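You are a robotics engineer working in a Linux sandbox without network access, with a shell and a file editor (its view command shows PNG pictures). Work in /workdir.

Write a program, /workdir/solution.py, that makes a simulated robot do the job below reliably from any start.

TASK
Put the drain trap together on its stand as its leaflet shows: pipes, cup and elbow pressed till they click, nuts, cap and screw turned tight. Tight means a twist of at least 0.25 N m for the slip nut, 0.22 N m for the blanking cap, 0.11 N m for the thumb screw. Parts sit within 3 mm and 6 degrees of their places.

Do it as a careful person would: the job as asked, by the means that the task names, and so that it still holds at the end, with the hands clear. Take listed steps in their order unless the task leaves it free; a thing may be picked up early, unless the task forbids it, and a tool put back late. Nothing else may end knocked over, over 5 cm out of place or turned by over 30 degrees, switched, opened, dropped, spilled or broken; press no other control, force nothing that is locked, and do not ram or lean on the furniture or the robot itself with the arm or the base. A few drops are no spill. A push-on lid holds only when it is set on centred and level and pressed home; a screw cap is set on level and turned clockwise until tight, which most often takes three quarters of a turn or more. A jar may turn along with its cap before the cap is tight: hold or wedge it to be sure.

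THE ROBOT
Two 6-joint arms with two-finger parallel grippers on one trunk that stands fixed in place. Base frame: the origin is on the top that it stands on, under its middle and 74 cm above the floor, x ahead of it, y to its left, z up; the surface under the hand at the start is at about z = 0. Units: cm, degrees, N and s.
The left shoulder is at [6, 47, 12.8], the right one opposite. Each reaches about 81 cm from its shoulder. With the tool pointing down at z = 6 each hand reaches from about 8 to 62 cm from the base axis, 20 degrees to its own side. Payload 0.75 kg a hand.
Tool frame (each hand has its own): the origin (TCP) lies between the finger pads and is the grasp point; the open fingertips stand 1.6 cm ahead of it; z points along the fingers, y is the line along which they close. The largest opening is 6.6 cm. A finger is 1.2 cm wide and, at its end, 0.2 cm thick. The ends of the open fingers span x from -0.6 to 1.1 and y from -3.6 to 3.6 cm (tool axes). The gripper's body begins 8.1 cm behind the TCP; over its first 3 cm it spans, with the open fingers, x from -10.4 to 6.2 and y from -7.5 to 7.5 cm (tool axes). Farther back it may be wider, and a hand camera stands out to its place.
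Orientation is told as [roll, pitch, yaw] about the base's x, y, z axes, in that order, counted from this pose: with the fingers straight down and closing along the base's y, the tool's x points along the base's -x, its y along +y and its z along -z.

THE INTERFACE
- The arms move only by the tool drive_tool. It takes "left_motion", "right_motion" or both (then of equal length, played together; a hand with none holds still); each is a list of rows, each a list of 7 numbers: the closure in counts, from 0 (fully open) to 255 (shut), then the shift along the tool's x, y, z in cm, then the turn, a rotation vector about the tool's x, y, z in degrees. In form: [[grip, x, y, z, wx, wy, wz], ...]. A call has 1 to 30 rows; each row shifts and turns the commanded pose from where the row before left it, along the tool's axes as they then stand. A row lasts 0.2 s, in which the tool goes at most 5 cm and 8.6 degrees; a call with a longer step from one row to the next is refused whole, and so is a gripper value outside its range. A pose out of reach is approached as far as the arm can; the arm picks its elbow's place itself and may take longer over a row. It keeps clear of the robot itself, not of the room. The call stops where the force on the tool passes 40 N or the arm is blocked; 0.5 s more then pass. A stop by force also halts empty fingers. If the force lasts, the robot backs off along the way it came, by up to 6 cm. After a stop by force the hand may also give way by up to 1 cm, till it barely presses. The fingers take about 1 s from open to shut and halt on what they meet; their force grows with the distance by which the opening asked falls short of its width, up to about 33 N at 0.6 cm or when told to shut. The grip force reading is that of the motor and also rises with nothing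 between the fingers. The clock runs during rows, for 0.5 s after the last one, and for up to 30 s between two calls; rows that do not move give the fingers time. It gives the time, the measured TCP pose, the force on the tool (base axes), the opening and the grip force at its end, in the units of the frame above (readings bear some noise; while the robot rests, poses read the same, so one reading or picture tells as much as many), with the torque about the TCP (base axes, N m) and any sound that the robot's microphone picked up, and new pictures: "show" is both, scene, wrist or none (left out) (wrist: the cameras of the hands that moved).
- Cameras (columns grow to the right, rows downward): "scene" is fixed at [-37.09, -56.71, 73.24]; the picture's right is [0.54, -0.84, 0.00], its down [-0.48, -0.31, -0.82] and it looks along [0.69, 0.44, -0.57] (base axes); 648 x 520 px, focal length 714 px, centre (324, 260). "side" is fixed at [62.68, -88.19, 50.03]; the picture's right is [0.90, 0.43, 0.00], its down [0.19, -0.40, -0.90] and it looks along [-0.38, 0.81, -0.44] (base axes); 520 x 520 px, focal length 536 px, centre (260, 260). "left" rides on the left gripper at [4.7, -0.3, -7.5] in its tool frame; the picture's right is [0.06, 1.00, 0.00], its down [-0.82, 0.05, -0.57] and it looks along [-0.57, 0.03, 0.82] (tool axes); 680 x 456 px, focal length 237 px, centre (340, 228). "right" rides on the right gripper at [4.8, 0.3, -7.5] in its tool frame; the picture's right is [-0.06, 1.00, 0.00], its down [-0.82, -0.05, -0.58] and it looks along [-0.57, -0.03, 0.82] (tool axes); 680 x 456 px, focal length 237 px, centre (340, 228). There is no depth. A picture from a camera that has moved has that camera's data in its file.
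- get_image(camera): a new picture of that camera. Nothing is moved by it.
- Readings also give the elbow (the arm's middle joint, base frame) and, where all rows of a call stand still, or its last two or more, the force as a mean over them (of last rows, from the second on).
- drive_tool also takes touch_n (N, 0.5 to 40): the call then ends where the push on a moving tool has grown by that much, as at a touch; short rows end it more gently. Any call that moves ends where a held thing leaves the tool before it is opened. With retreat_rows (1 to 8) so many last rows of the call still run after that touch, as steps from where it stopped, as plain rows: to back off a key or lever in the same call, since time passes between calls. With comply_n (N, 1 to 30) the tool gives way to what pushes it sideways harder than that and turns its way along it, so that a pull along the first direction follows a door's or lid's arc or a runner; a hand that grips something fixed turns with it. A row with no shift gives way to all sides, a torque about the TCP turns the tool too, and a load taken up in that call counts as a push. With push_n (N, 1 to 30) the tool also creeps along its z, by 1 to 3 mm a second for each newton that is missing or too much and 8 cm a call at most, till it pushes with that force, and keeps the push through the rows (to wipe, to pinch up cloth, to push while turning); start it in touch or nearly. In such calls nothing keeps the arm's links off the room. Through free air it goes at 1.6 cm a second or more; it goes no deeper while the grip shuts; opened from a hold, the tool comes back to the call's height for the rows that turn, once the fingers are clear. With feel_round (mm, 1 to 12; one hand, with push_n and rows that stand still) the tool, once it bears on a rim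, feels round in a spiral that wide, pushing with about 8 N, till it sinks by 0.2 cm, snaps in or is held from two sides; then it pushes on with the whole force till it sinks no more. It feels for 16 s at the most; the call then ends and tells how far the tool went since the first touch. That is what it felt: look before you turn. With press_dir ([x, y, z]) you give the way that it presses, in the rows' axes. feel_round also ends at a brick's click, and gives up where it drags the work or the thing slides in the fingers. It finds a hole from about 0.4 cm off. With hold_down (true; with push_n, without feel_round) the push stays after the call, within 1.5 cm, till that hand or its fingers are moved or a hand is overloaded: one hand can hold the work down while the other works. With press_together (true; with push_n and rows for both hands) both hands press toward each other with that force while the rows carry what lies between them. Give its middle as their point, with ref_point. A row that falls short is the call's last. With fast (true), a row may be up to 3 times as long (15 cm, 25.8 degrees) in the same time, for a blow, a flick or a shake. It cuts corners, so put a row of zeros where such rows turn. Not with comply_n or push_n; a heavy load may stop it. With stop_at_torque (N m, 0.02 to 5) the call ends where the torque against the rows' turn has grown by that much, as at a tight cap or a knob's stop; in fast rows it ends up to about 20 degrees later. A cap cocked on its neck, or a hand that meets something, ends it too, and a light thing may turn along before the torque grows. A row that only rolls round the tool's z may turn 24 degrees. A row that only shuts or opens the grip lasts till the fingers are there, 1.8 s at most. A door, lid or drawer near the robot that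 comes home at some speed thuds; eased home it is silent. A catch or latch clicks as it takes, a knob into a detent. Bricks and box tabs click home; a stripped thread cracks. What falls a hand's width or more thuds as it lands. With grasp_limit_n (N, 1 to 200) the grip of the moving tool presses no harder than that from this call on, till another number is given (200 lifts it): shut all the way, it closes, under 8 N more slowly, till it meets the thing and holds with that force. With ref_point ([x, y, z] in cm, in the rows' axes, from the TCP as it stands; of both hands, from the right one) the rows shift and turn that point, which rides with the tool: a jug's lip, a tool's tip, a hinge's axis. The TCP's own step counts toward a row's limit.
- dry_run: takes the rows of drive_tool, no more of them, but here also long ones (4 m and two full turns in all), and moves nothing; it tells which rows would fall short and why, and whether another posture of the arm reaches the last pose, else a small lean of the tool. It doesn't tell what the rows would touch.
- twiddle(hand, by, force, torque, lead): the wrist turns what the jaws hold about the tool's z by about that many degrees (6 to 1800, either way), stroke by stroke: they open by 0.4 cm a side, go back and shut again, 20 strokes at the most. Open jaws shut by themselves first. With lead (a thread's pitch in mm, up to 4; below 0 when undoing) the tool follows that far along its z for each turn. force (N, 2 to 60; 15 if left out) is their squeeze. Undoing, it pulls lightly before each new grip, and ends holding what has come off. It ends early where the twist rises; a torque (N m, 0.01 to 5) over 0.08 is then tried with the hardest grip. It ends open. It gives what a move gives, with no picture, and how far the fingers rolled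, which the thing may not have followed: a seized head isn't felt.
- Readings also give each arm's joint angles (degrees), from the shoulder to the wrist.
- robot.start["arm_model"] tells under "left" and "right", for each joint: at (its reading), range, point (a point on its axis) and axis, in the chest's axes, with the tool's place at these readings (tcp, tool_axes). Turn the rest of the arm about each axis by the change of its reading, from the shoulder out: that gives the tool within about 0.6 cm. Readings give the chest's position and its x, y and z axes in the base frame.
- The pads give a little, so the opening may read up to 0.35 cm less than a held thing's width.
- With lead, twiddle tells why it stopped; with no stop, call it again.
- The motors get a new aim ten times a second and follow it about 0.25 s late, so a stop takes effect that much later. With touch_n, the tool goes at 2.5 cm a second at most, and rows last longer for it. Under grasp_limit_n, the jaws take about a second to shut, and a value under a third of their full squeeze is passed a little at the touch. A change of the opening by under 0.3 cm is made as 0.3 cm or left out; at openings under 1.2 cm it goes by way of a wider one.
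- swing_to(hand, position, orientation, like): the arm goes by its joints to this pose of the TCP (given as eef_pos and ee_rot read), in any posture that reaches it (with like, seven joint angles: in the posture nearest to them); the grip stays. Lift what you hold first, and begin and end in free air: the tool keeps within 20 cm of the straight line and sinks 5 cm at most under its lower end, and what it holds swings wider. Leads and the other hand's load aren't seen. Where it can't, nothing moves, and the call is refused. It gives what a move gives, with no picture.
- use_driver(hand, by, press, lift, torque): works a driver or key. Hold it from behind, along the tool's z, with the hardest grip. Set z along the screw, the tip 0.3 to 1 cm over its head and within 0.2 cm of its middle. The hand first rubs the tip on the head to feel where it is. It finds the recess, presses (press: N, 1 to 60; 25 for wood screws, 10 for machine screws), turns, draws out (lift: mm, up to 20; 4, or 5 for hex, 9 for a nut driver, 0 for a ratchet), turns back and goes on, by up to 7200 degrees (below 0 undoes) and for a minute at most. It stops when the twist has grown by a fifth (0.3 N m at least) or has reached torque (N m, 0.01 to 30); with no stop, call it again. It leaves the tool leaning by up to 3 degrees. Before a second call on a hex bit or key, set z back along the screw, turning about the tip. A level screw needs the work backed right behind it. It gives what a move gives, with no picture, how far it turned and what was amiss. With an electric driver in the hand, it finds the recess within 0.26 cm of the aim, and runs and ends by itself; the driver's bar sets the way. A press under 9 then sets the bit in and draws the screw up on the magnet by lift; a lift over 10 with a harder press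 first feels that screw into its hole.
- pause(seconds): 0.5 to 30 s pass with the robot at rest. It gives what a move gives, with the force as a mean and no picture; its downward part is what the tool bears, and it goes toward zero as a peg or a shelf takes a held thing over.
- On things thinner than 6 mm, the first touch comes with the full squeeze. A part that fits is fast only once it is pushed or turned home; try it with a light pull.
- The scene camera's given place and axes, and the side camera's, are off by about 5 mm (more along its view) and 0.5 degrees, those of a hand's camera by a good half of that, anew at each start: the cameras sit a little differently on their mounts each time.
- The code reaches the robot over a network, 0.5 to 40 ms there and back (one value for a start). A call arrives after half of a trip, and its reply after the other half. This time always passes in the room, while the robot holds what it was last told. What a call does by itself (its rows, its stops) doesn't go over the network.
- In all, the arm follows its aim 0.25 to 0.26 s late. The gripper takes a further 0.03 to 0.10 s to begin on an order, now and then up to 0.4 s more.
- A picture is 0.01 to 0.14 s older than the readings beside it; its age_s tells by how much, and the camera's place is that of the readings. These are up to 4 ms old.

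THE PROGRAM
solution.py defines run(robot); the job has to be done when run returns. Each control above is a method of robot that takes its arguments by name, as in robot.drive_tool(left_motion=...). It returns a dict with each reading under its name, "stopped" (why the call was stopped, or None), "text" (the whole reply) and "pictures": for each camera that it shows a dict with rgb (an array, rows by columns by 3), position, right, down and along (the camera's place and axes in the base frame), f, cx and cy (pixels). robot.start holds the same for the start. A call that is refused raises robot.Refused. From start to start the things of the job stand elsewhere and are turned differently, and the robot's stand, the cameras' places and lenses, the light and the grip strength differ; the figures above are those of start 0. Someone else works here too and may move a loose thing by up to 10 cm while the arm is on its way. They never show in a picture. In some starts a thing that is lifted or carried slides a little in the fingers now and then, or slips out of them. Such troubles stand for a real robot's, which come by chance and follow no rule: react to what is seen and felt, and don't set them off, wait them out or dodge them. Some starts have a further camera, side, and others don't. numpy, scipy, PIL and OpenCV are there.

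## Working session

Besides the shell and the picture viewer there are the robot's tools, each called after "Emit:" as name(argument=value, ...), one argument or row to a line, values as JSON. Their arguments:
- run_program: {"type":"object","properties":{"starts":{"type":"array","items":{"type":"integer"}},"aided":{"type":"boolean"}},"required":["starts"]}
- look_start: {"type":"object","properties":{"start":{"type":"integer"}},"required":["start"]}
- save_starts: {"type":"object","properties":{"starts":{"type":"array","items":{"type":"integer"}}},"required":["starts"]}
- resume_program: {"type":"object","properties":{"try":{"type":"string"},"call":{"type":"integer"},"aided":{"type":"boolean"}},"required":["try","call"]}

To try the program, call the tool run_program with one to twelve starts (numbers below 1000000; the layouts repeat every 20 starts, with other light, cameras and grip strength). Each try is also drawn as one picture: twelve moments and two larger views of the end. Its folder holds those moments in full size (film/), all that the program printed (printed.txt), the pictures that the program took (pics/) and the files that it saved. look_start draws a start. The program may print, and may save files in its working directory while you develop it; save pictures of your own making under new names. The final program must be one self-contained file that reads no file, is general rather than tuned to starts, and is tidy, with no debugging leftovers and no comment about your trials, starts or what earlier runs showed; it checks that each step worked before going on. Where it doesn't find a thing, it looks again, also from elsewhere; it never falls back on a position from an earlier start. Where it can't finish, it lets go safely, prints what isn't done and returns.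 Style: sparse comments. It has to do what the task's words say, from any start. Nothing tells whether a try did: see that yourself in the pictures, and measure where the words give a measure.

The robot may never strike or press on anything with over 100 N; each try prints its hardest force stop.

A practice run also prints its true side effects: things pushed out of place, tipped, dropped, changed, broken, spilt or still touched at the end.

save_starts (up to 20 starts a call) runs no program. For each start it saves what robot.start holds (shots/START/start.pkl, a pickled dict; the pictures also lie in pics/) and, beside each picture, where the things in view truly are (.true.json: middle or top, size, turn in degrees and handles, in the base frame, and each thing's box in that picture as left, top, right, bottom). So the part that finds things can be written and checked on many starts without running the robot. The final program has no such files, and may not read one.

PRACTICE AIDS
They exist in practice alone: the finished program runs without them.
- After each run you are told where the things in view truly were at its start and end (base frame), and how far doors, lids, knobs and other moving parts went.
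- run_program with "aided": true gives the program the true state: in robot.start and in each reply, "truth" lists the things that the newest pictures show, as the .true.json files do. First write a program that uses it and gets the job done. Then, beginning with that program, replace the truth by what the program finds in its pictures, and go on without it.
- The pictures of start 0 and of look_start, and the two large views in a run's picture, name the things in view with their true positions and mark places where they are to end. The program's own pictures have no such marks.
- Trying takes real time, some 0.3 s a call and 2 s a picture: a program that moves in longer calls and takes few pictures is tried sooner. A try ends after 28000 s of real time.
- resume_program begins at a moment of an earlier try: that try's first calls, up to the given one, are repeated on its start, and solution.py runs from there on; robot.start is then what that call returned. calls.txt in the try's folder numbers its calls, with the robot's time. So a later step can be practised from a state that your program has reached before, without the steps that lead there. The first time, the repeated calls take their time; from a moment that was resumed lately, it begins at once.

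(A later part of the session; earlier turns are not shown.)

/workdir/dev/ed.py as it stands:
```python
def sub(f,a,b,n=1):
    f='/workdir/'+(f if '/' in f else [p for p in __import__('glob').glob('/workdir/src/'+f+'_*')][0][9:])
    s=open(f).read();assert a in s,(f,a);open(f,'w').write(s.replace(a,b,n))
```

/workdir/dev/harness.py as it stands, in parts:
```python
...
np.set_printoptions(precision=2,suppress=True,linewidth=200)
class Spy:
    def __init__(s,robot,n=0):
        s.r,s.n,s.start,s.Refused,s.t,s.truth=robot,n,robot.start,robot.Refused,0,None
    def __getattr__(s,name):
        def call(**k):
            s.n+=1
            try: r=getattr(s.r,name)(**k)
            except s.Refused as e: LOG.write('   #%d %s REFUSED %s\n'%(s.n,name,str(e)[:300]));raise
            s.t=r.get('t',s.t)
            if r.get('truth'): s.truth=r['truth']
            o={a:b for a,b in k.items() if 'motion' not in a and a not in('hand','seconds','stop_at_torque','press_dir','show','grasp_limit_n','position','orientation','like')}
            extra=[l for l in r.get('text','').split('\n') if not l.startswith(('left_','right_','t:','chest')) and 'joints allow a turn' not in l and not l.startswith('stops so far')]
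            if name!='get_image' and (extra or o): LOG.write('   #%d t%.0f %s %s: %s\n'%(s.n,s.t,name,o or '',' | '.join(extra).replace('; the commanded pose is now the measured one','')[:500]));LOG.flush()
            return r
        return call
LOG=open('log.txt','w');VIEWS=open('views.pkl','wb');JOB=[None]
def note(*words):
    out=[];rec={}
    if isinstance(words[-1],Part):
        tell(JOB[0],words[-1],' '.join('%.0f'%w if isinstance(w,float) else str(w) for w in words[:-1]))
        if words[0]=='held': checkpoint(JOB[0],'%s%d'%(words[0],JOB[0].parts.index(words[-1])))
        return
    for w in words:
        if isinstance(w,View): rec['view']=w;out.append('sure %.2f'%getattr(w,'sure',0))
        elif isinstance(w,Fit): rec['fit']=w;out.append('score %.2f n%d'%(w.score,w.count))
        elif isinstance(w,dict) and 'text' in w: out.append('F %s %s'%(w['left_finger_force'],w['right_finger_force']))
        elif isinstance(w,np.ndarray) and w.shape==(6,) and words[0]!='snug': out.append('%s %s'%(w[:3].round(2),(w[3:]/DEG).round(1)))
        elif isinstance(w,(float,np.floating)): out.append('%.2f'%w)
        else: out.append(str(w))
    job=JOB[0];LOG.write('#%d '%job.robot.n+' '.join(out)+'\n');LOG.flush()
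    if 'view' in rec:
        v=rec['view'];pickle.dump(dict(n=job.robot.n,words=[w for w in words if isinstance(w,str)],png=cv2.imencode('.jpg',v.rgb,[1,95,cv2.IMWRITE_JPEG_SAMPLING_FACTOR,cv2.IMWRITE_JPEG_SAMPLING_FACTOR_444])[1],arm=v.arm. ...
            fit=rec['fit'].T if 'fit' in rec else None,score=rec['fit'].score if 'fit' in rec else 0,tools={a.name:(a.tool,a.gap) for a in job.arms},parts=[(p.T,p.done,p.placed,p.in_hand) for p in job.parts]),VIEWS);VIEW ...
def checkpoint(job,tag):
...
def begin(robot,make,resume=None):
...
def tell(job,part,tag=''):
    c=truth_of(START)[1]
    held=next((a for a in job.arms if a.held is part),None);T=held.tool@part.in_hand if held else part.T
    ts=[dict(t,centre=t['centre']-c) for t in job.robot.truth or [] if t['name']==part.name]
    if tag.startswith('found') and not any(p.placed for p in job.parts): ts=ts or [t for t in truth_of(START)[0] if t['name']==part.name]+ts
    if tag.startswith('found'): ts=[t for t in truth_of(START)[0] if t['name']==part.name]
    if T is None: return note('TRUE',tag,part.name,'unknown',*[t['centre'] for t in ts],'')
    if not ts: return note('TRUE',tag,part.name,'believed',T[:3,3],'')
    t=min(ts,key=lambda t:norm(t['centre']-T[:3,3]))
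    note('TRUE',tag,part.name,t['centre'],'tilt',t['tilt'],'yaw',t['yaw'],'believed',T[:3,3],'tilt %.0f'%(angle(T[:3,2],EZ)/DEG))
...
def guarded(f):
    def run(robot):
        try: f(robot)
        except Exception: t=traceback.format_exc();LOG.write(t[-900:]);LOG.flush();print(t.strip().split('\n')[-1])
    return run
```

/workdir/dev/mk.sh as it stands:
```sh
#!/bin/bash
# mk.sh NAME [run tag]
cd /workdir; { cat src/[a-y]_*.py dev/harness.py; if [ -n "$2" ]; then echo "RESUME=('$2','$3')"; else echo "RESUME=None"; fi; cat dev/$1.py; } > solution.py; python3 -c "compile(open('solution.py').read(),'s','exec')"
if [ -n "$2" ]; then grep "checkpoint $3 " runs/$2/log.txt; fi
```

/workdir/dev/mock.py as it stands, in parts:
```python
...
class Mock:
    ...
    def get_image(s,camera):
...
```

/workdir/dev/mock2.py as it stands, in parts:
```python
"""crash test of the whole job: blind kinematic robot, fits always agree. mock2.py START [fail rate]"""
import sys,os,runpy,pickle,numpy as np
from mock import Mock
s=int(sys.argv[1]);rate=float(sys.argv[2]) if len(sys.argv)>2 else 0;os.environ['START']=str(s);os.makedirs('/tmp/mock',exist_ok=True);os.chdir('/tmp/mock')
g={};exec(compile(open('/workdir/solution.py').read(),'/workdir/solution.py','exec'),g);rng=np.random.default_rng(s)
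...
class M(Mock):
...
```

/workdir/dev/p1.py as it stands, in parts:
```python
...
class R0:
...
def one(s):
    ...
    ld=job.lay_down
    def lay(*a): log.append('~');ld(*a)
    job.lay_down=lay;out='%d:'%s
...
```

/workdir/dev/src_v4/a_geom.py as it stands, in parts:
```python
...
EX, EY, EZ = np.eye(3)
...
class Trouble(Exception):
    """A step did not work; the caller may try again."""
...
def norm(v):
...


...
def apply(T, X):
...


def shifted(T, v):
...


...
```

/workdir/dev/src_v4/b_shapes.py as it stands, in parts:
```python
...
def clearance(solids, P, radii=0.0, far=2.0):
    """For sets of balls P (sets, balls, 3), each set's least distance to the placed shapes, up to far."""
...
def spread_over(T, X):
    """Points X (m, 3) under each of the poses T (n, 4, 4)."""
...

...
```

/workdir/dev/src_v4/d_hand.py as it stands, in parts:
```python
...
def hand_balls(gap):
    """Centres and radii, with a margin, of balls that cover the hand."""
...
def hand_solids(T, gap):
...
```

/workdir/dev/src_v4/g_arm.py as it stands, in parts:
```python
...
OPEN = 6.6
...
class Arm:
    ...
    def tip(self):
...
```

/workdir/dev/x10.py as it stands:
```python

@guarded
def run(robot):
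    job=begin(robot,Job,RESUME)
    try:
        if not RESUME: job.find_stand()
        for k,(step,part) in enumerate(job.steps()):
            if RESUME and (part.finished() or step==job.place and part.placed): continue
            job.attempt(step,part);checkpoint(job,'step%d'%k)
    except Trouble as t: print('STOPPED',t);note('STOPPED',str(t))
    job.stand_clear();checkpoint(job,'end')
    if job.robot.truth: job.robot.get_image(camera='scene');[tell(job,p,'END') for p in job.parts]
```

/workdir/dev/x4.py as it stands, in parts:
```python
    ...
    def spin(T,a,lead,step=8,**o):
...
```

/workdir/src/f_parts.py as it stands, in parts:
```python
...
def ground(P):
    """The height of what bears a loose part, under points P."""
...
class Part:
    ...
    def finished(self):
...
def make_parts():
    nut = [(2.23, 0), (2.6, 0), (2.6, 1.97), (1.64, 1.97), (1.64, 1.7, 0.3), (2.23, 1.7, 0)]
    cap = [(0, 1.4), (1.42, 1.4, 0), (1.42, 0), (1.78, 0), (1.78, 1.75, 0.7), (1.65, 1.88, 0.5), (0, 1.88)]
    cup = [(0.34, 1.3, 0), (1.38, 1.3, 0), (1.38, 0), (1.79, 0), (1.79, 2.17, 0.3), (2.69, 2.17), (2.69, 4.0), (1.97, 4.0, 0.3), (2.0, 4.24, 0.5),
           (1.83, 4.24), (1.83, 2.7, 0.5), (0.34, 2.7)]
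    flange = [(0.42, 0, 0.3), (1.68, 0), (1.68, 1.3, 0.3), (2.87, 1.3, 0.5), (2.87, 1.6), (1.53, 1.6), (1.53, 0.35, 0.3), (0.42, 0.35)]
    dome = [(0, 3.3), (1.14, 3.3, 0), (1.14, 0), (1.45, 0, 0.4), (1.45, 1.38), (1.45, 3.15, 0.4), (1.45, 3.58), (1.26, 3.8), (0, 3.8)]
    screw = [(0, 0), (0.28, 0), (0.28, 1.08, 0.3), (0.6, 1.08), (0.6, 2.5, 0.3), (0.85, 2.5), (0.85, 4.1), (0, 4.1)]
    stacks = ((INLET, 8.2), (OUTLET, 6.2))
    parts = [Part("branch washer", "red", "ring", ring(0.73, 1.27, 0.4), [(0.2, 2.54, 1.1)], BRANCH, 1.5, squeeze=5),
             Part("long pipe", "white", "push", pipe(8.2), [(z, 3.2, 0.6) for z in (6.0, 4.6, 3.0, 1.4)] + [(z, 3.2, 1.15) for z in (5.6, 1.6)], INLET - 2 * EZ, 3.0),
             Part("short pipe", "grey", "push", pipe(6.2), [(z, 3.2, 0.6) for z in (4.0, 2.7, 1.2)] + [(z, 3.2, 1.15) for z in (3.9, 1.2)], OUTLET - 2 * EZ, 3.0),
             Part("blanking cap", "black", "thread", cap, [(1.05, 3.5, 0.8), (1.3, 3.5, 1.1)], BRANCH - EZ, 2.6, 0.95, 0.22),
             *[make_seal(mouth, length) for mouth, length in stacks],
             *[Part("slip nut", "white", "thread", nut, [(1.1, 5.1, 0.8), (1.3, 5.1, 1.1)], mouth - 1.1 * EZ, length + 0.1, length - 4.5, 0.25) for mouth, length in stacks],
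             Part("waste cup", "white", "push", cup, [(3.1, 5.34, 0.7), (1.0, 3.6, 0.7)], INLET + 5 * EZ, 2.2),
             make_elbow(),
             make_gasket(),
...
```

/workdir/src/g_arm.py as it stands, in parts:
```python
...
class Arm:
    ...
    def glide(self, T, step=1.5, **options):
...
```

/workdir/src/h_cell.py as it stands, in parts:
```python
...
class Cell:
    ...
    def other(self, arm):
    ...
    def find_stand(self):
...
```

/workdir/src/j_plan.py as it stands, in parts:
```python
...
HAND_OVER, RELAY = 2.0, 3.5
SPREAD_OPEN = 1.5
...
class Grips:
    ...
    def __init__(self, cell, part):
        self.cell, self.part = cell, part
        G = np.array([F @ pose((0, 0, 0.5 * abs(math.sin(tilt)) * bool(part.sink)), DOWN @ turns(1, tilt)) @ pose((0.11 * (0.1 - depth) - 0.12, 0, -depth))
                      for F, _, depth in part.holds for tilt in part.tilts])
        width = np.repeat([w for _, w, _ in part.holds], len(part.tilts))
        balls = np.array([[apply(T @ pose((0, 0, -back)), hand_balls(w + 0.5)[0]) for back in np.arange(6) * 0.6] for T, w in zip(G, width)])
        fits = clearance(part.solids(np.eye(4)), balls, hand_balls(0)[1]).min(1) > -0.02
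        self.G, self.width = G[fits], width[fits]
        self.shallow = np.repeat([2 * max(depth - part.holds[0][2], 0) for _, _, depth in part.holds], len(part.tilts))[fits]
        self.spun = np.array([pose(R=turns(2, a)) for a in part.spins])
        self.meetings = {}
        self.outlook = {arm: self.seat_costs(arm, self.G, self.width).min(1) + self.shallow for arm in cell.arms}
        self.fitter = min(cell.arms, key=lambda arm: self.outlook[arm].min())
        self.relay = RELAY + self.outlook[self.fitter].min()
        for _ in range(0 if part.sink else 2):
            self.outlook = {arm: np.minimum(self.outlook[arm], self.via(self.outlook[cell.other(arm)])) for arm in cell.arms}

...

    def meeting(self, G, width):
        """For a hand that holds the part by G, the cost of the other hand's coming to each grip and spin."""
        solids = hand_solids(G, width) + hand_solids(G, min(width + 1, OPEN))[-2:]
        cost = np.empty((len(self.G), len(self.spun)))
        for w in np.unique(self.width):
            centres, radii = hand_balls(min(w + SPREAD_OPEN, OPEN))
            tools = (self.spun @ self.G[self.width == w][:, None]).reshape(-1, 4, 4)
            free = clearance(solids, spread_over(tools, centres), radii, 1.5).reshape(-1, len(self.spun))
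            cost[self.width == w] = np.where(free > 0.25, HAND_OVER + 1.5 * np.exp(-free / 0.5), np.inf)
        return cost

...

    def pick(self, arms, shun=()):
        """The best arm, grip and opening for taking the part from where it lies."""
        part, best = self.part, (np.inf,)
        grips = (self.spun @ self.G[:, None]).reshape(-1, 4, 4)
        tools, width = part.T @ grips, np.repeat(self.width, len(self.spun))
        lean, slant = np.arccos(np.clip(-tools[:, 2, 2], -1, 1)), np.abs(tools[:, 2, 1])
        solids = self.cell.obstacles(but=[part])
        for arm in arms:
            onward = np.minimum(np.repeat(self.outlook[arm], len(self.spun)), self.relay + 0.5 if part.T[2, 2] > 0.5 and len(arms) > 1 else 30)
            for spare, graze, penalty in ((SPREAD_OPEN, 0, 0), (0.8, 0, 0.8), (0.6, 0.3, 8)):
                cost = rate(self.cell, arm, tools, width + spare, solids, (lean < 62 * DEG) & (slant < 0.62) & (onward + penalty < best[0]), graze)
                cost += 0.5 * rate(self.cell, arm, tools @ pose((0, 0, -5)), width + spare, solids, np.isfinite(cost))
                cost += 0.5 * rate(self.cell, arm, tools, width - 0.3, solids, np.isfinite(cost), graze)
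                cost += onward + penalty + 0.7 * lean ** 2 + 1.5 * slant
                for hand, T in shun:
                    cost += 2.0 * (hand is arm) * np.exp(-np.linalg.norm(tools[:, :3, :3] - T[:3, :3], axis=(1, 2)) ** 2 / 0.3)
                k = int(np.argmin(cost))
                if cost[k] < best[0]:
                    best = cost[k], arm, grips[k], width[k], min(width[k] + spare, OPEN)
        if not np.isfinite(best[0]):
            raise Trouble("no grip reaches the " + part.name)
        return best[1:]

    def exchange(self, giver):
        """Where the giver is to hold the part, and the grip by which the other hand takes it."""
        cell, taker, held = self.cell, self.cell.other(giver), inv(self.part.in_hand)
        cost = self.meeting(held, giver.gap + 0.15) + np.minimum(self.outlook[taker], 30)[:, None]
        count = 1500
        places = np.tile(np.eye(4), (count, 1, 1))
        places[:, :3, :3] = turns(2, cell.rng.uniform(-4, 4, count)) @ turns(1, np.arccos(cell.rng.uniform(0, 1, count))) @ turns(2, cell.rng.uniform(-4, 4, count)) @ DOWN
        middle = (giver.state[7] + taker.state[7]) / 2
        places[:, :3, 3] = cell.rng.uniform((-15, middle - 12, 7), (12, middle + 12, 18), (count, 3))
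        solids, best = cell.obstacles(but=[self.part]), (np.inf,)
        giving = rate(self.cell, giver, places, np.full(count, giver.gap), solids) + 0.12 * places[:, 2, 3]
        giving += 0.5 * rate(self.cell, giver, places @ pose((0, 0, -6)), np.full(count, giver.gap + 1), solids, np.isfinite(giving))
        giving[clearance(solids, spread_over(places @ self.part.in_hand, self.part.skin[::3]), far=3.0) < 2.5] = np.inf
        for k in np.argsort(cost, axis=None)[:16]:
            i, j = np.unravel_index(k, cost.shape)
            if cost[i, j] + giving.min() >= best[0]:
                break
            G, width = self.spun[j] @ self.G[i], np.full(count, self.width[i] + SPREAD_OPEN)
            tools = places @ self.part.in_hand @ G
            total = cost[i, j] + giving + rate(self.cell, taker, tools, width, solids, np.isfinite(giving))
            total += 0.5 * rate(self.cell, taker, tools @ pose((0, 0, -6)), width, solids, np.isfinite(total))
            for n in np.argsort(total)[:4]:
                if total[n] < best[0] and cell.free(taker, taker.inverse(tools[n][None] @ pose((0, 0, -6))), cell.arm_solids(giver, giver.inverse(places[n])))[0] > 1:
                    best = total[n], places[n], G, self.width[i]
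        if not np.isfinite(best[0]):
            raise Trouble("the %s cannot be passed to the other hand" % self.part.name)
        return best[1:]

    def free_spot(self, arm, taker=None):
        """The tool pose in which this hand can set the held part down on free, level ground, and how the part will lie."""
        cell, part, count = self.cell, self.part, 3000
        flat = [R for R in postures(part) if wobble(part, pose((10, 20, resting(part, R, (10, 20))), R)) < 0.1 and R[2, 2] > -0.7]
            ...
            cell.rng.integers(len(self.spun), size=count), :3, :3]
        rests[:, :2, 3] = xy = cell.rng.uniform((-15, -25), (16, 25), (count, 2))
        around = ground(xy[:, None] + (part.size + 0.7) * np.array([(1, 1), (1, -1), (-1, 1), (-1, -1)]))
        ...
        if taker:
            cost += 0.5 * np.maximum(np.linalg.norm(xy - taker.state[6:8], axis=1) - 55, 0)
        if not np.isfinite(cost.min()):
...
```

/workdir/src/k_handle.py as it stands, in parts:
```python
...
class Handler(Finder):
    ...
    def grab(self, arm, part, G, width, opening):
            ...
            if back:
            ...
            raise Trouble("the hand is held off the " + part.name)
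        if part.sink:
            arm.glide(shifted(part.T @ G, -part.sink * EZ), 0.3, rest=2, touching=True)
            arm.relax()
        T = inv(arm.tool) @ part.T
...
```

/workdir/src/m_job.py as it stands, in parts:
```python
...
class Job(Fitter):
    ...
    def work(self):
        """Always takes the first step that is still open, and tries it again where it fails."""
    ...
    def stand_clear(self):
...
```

```bash
cd /workdir/dev; python3 - <<'E'
from ed import *
sub('j','cost += 0.5 * np.maximum(np.linalg.norm(xy - taker.state[6:8], axis=1) - 55, 0)','cost += (np.maximum(np.linalg.norm(xy - taker.state[6:8], axis=1) - 53.5, 0) / 1.7) ** 2')
sub('j','cell.rng.uniform((-15, -25), (16, 25), (count, 2))','cell.rng.uniform((-18, -25), (16, 25), (count, 2))')
s=open('p1.py').read()
s=s.replace("def lay(*a): log.append('~');ld(*a)","def lay(*a): ld(*a);log.append('~'+(str(a[0].part.T[:3,3].round(1)) if os.environ.get('V') else ''))")
open('p1.py','w').write(s)
E
V=wash,cup python3 p1.py 6 7; V=shor,scre python3 p1.py 0 11 9 4
```

```text
6: wash r[inf 7.1 3.7]~[-12.4  -9.    0.2] !!no grip reaches the branch washer!! cup l[inf 4.4 inf]r[inf 2.3 inf]l[0.2 4.3 3.7]0 3s
7: wash r[1.  5.2 3.8]7 cup l[inf 6.6 3.8]~[-14.8   8.6   2.1]r[1.  4.4 3.8]7 3s
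0: shor r[inf 4.4 inf]l[inf 2.2 inf]r[0.2 4.3 inf]0 scre l[ inf 15.1  inf]r[inf 5.3 inf]l[ inf 15.1  inf]r[inf 5.3 inf]l[ inf 14.9  inf]r[inf 5.3 inf]l !!no grip brings the thumb screw to its place!! 16s
11: shor r[inf 4.4 inf]l[inf 2.2 inf]r[0.2 4.3 inf]0 scre r[inf  6. inf]l[inf 2.6 inf]r[0.4 5.2 inf]0 (s0 u2)/r255 15s
9: shor r[inf 4.3 inf]l[inf 2.2 inf]r[0.1 4.3 inf]0 scre l[inf inf 4.8]~[-15.2   8.7   0.8]r[inf 6.9 inf]l[inf 3.5 inf]r[1.3 6.1 inf]0 (s0 u2)/r255 14s
4: shor r[inf 4.3 inf]l[inf 2.2 inf]r[0.1 4.3 inf]0 scre l[inf 4.8 inf]r[1.5 6.1 inf]0 (s0 u2)/r255 13s
```

```bash
cd /workdir/dev; python3 - <<'E'
from ed import *
s=open('/workdir/src/j_plan.py').read();i=s.index('    def meeting');j=s.index('    def pick')
open('/workdir/src/j_plan.py','w').write(s[:i]+'''    def meeting(self, G, width, among=slice(None)):
        """For a hand that holds the part by G, the cost of the other hand's coming to each grip and spin."""
        solids = hand_solids(G, width) + hand_solids(G, min(width + 1, OPEN))[-2:]
        grips, widths = self.G[among], self.width[among]
        cost = np.empty((len(grips), len(self.spun)))
        for w in np.unique(widths):
            centres, radii = hand_balls(min(w + SPREAD_OPEN, OPEN))
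            tools = (self.spun @ grips[widths == w][:, None]).reshape(-1, 4, 4)
            free = clearance(solids, spread_over(tools, centres), radii, 1.5).reshape(-1, len(self.spun))
            cost[widths == w] = np.where(free > 0.25, HAND_OVER + 1.5 * np.exp(-free / 0.5), np.inf)
        return cost

    def via(self, onward, beaten):
        """For each grip, the cost of passing the part on to the other hand and of what that has left to do."""
        best = np.argsort(onward)[:6]
        return self.shallow + [(self.meeting(G, width, best).min(1) + onward[best]).min() if onward.min() + HAND_OVER < rival else np.inf
                               for G, width, rival in zip(self.G, self.width, beaten)]

'''+s[j:])
sub('j','self.via(self.outlook[cell.other(arm)]))','self.via(self.outlook[cell.other(arm)], self.outlook[arm]))')
sub('j','        self.meetings = {}\n','')
sub('f','[(0.2, 2.54, 1.1)]','[(0.2, 2.54, 1.1), (0.2, 2.54, 1.42)]')
sub('k','''        if part.sink:
            arm.glide(shifted(part.T @ G, -part.sink * EZ), 0.3, rest=2, touching=True)
''','''        tip = apply(part.T @ G, 1.56 * EZ)
        sink = part.sink or 0.2 * (part.kind == "ring" and not passed and tip[2] - ground(tip) < 0.25)
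        if sink:
            arm.glide(shifted(part.T @ G, -sink * EZ), 0.3, rest=2, touching=True)
''')
E
V=wash,cup python3 p1.py 6 10; V=shor,scre,elbo,long python3 p1.py 0 11 9 4
```

```text
6: wash r[inf 8.9 3.7]~[-12.4  -9.    0.2]l[0.2 4.5 3.7]0 cup l[inf 4.4 inf]r[inf 2.3 inf]l[0.2 4.3 3.7]0 9s
10: wash r[inf 8.9 3.7]~[-12.4  -9.    0.2]l[0.2 4.5 3.7]0 cup l[inf 4.3 inf]r[inf 2.2 inf]l[0.2 4.3 inf]0 9s
0: long l[inf 2.8 inf]r[0.3 4.5 3.8]0 shor r[inf 4.4 inf]l[inf 2.2 inf]r[0.2 4.3 inf]0 elbo r[inf 4.5 inf]l[inf 2.4 3.7]r[0.2 4.4 3.7]0 scre l[inf 3.7 inf]r[0.4 5.3 3.9]0 (s0 u2)/r255 29s
11: long l[inf 2.4 inf]r[0.3 4.5 3.8]0 shor r[inf 4.4 inf]l[inf 2.2 inf] !!the short pipe cannot be passed to the other hand!! elbo r[inf 4.8 inf]l[inf 2.7 inf]r[0.2 4.5 3.7]0 scre r[inf 6.1 inf]l[inf 2.6 inf]r[0.4 5.4 inf]0 (s0 u2)/r255 28s
9: long r[inf 4.4 inf]l[inf 2.3 inf]r[0.2 4.3 inf]0 shor r[inf 4.3 inf]l[inf 2.2 inf]r[0.1 4.3 inf]0 elbo r[inf 4.4 inf]l[inf 2.4 inf]r[0.1 4.4 3.6]0 scre l[inf 4.1 inf]r[1.3 6.3 inf]0 (s0 u2)/r255 32s
4: long l[inf 2.3 inf]r[0.2 4.3 3.7]0 shor r[inf 4.3 inf]l[inf 2.2 inf]r[0.1 4.3 inf]0 elbo r[inf 4.4 inf]l[inf 2.4 inf]r[0.1 4.4 3.6]0 scre l[inf 3.5 inf]r[1.3 6.3 4.8]0 (s0 u2)/r255 31s
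```

```bash
cd /workdir/dev; python3 - <<'E'
from ed import *
sub('j','''        for k in np.argsort(cost, axis=None)[:16]:
            i, j = np.unravel_index(k, cost.shape)
            if cost[i, j] + giving.min() >= best[0]:
                break
''','''        cost += cell.rng.uniform(0, 0.3, cost.shape)
        for tried, k in enumerate(np.argsort(cost, axis=None)[:150]):
            i, j = np.unravel_index(k, cost.shape)
            if cost[i, j] + giving.min() + 0.05 * tried >= best[0]:
                break
''')
sub('j','        count = 1500\n','        count = 2000\n')
sub('j','''        if not np.isfinite(best[0]):
            raise Trouble("the %s cannot be passed''','''        note("exchange", best[0], tried)
        if not np.isfinite(best[0]):
            raise Trouble("the %s cannot be passed''')
sub('dev/harness.py','''    held=next((a for a in job.arms if a.held is part),None);''','''    held=next((a for a in job.arms if a.held is part),None)
    if tag.startswith('!') and job.robot.truth and held: job.robot.get_image(camera=held.name)
    ''')
sub('dev/harness.py',"        if words[0]=='held': checkpoint(JOB[0],'%s%d'%(words[0],JOB[0].parts.index(words[-1])))\n","        if words[0]=='step': LOG.write('== step done %s at t %.0f cpu %.0f\\n'%(words[-1].name,JOB[0].robot.t,time.process_time()))\n")
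sub('dev/harness.py',"            s.n+=1\n","            s.n+=1\n            if s.t>CAP[0]: raise Timeout()\n")
sub('dev/harness.py',"class Spy:","CAP=[2300]\nclass Timeout(Exception): pass\nclass Spy:")
sub('dev/harness.py',"        try: f(robot)\n","        try: f(robot)\n        except Timeout: print('TIMEOUT; open:',[p.name for p in JOB[0].parts if not p.finished()])\n")
open('x10.py','w').write('''
@guarded
def run(robot):
    job=begin(robot,Job,None)
    try:
        job.find_stand();job.work()
    except Trouble as t: print('STOPPED',t);note('STOPPED',str(t))
    job.stand_clear();note('END t',job.robot.t)
    if job.robot.truth: job.robot.get_image(camera='scene');[tell(job,p,'END') for p in job.parts]
''')
open('x11.py','w').write('''
_steps=Job.steps
Job.steps=lambda self:[(s,p) for s,p in _steps(self) if self.parts.index(p) in(1,8,10,11,12,13)]
CAP[0]=1150
'''+open('x10.py').read())
s=open('mock2.py').read()
s=s.replace("m=M(s)","""sy=g['Fitter'].spy
def spy(self,part,view,T):
    f=sy(self,part,view,g['pose'](part.seat[:3,3]+[.2*(rng.random()<.5)*(part.name=='waste gasket'),0,0],T[:3,:3]));return f
g['Fitter'].spy=spy
m=M(s)""")
open('mock2.py','w').write(s)
E
(V=shor,scre,elbo,long python3 p1.py 11 | cut -c1-600) & (./mk.sh x10; timeout 550 python3 mock2.py 7 0 | tail; grep "TROUBLE\|Error\|File" /tmp/mock/log.txt | cut -c1-150 | head -20); wait
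```

```text
11: long l[inf 2.4 inf][3.6 2. ]r[0.3 4.5 3.8]0 shor r[inf 4.4 inf][5.5 1. ]l[inf 2.2 inf][ 4.3 13. ]r[0.2 4.3 inf]0 elbo r[inf 4.8 inf][6.2 5. ]l[inf 2.7 inf][4.3 2. ]r[0.2 4.5 inf]0 scre r[inf 6.1 inf][7.5 2. ]l[inf 2.6 inf][ 4.5 10. ]r[0.4 5.4 inf]0 (s0 u2)/r255 31s
calls 454
```

```bash
cd /workdir/dev; sed -i "s#/tmp/mock'#/tmp/mock%d'%s#g" mock2.py; (timeout 500 python3 mock2.py 7 0.4 | tail -3) & (timeout 500 python3 mock2.py 2 0.8 | tail -3); wait; cat /tmp/mock[27]/log.txt | grep "TROUBLE\|Error\|File" | sed 's/^#[0-9]* //; s/ believed.*//; s/ unknown.*//' | cut -c1-150 | sort | uniq -c | sort -rn | head -20; ./mk.sh x11
```

```text
Trouble: the waste flange has slipped out of the fingers.
Trouble: the strainer dome does not lie as it did.
calls 514
Trouble: the thumb screw has slipped out of the fingers.
Trouble: the thumb screw has slipped out of the fingers.
calls 883
      5 TRUE TROUBLE the waste flange does not lie as it did waste flange
      3 TRUE TROUBLE the waste flange has slipped out of the fingers waste flange
      3 TRUE TROUBLE the short pipe is not to be seen short pipe
      3 TRUE TROUBLE the long pipe has slipped out of the fingers long pipe
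      2 TRUE TROUBLE the thumb screw has slipped out of the fingers thumb screw
      2 TRUE TROUBLE the slip nut has slipped out of the fingers slip nut
      2 TRUE TROUBLE the slip nut does not lie as it did slip nut
      2 TRUE TROUBLE the branch washer has slipped out of the fingers branch washer
      1 TRUE TROUBLE the strainer dome does not lie as it did strainer dome
      1 TRUE TROUBLE the long pipe is not to be seen long pipe
      1 TRUE TROUBLE the long pipe does not lie as it did long pipe
      1 TRUE TROUBLE the branch washer does not lie as it did branch washer
      1 TRUE TROUBLE no free way for the right arm short pipe
```

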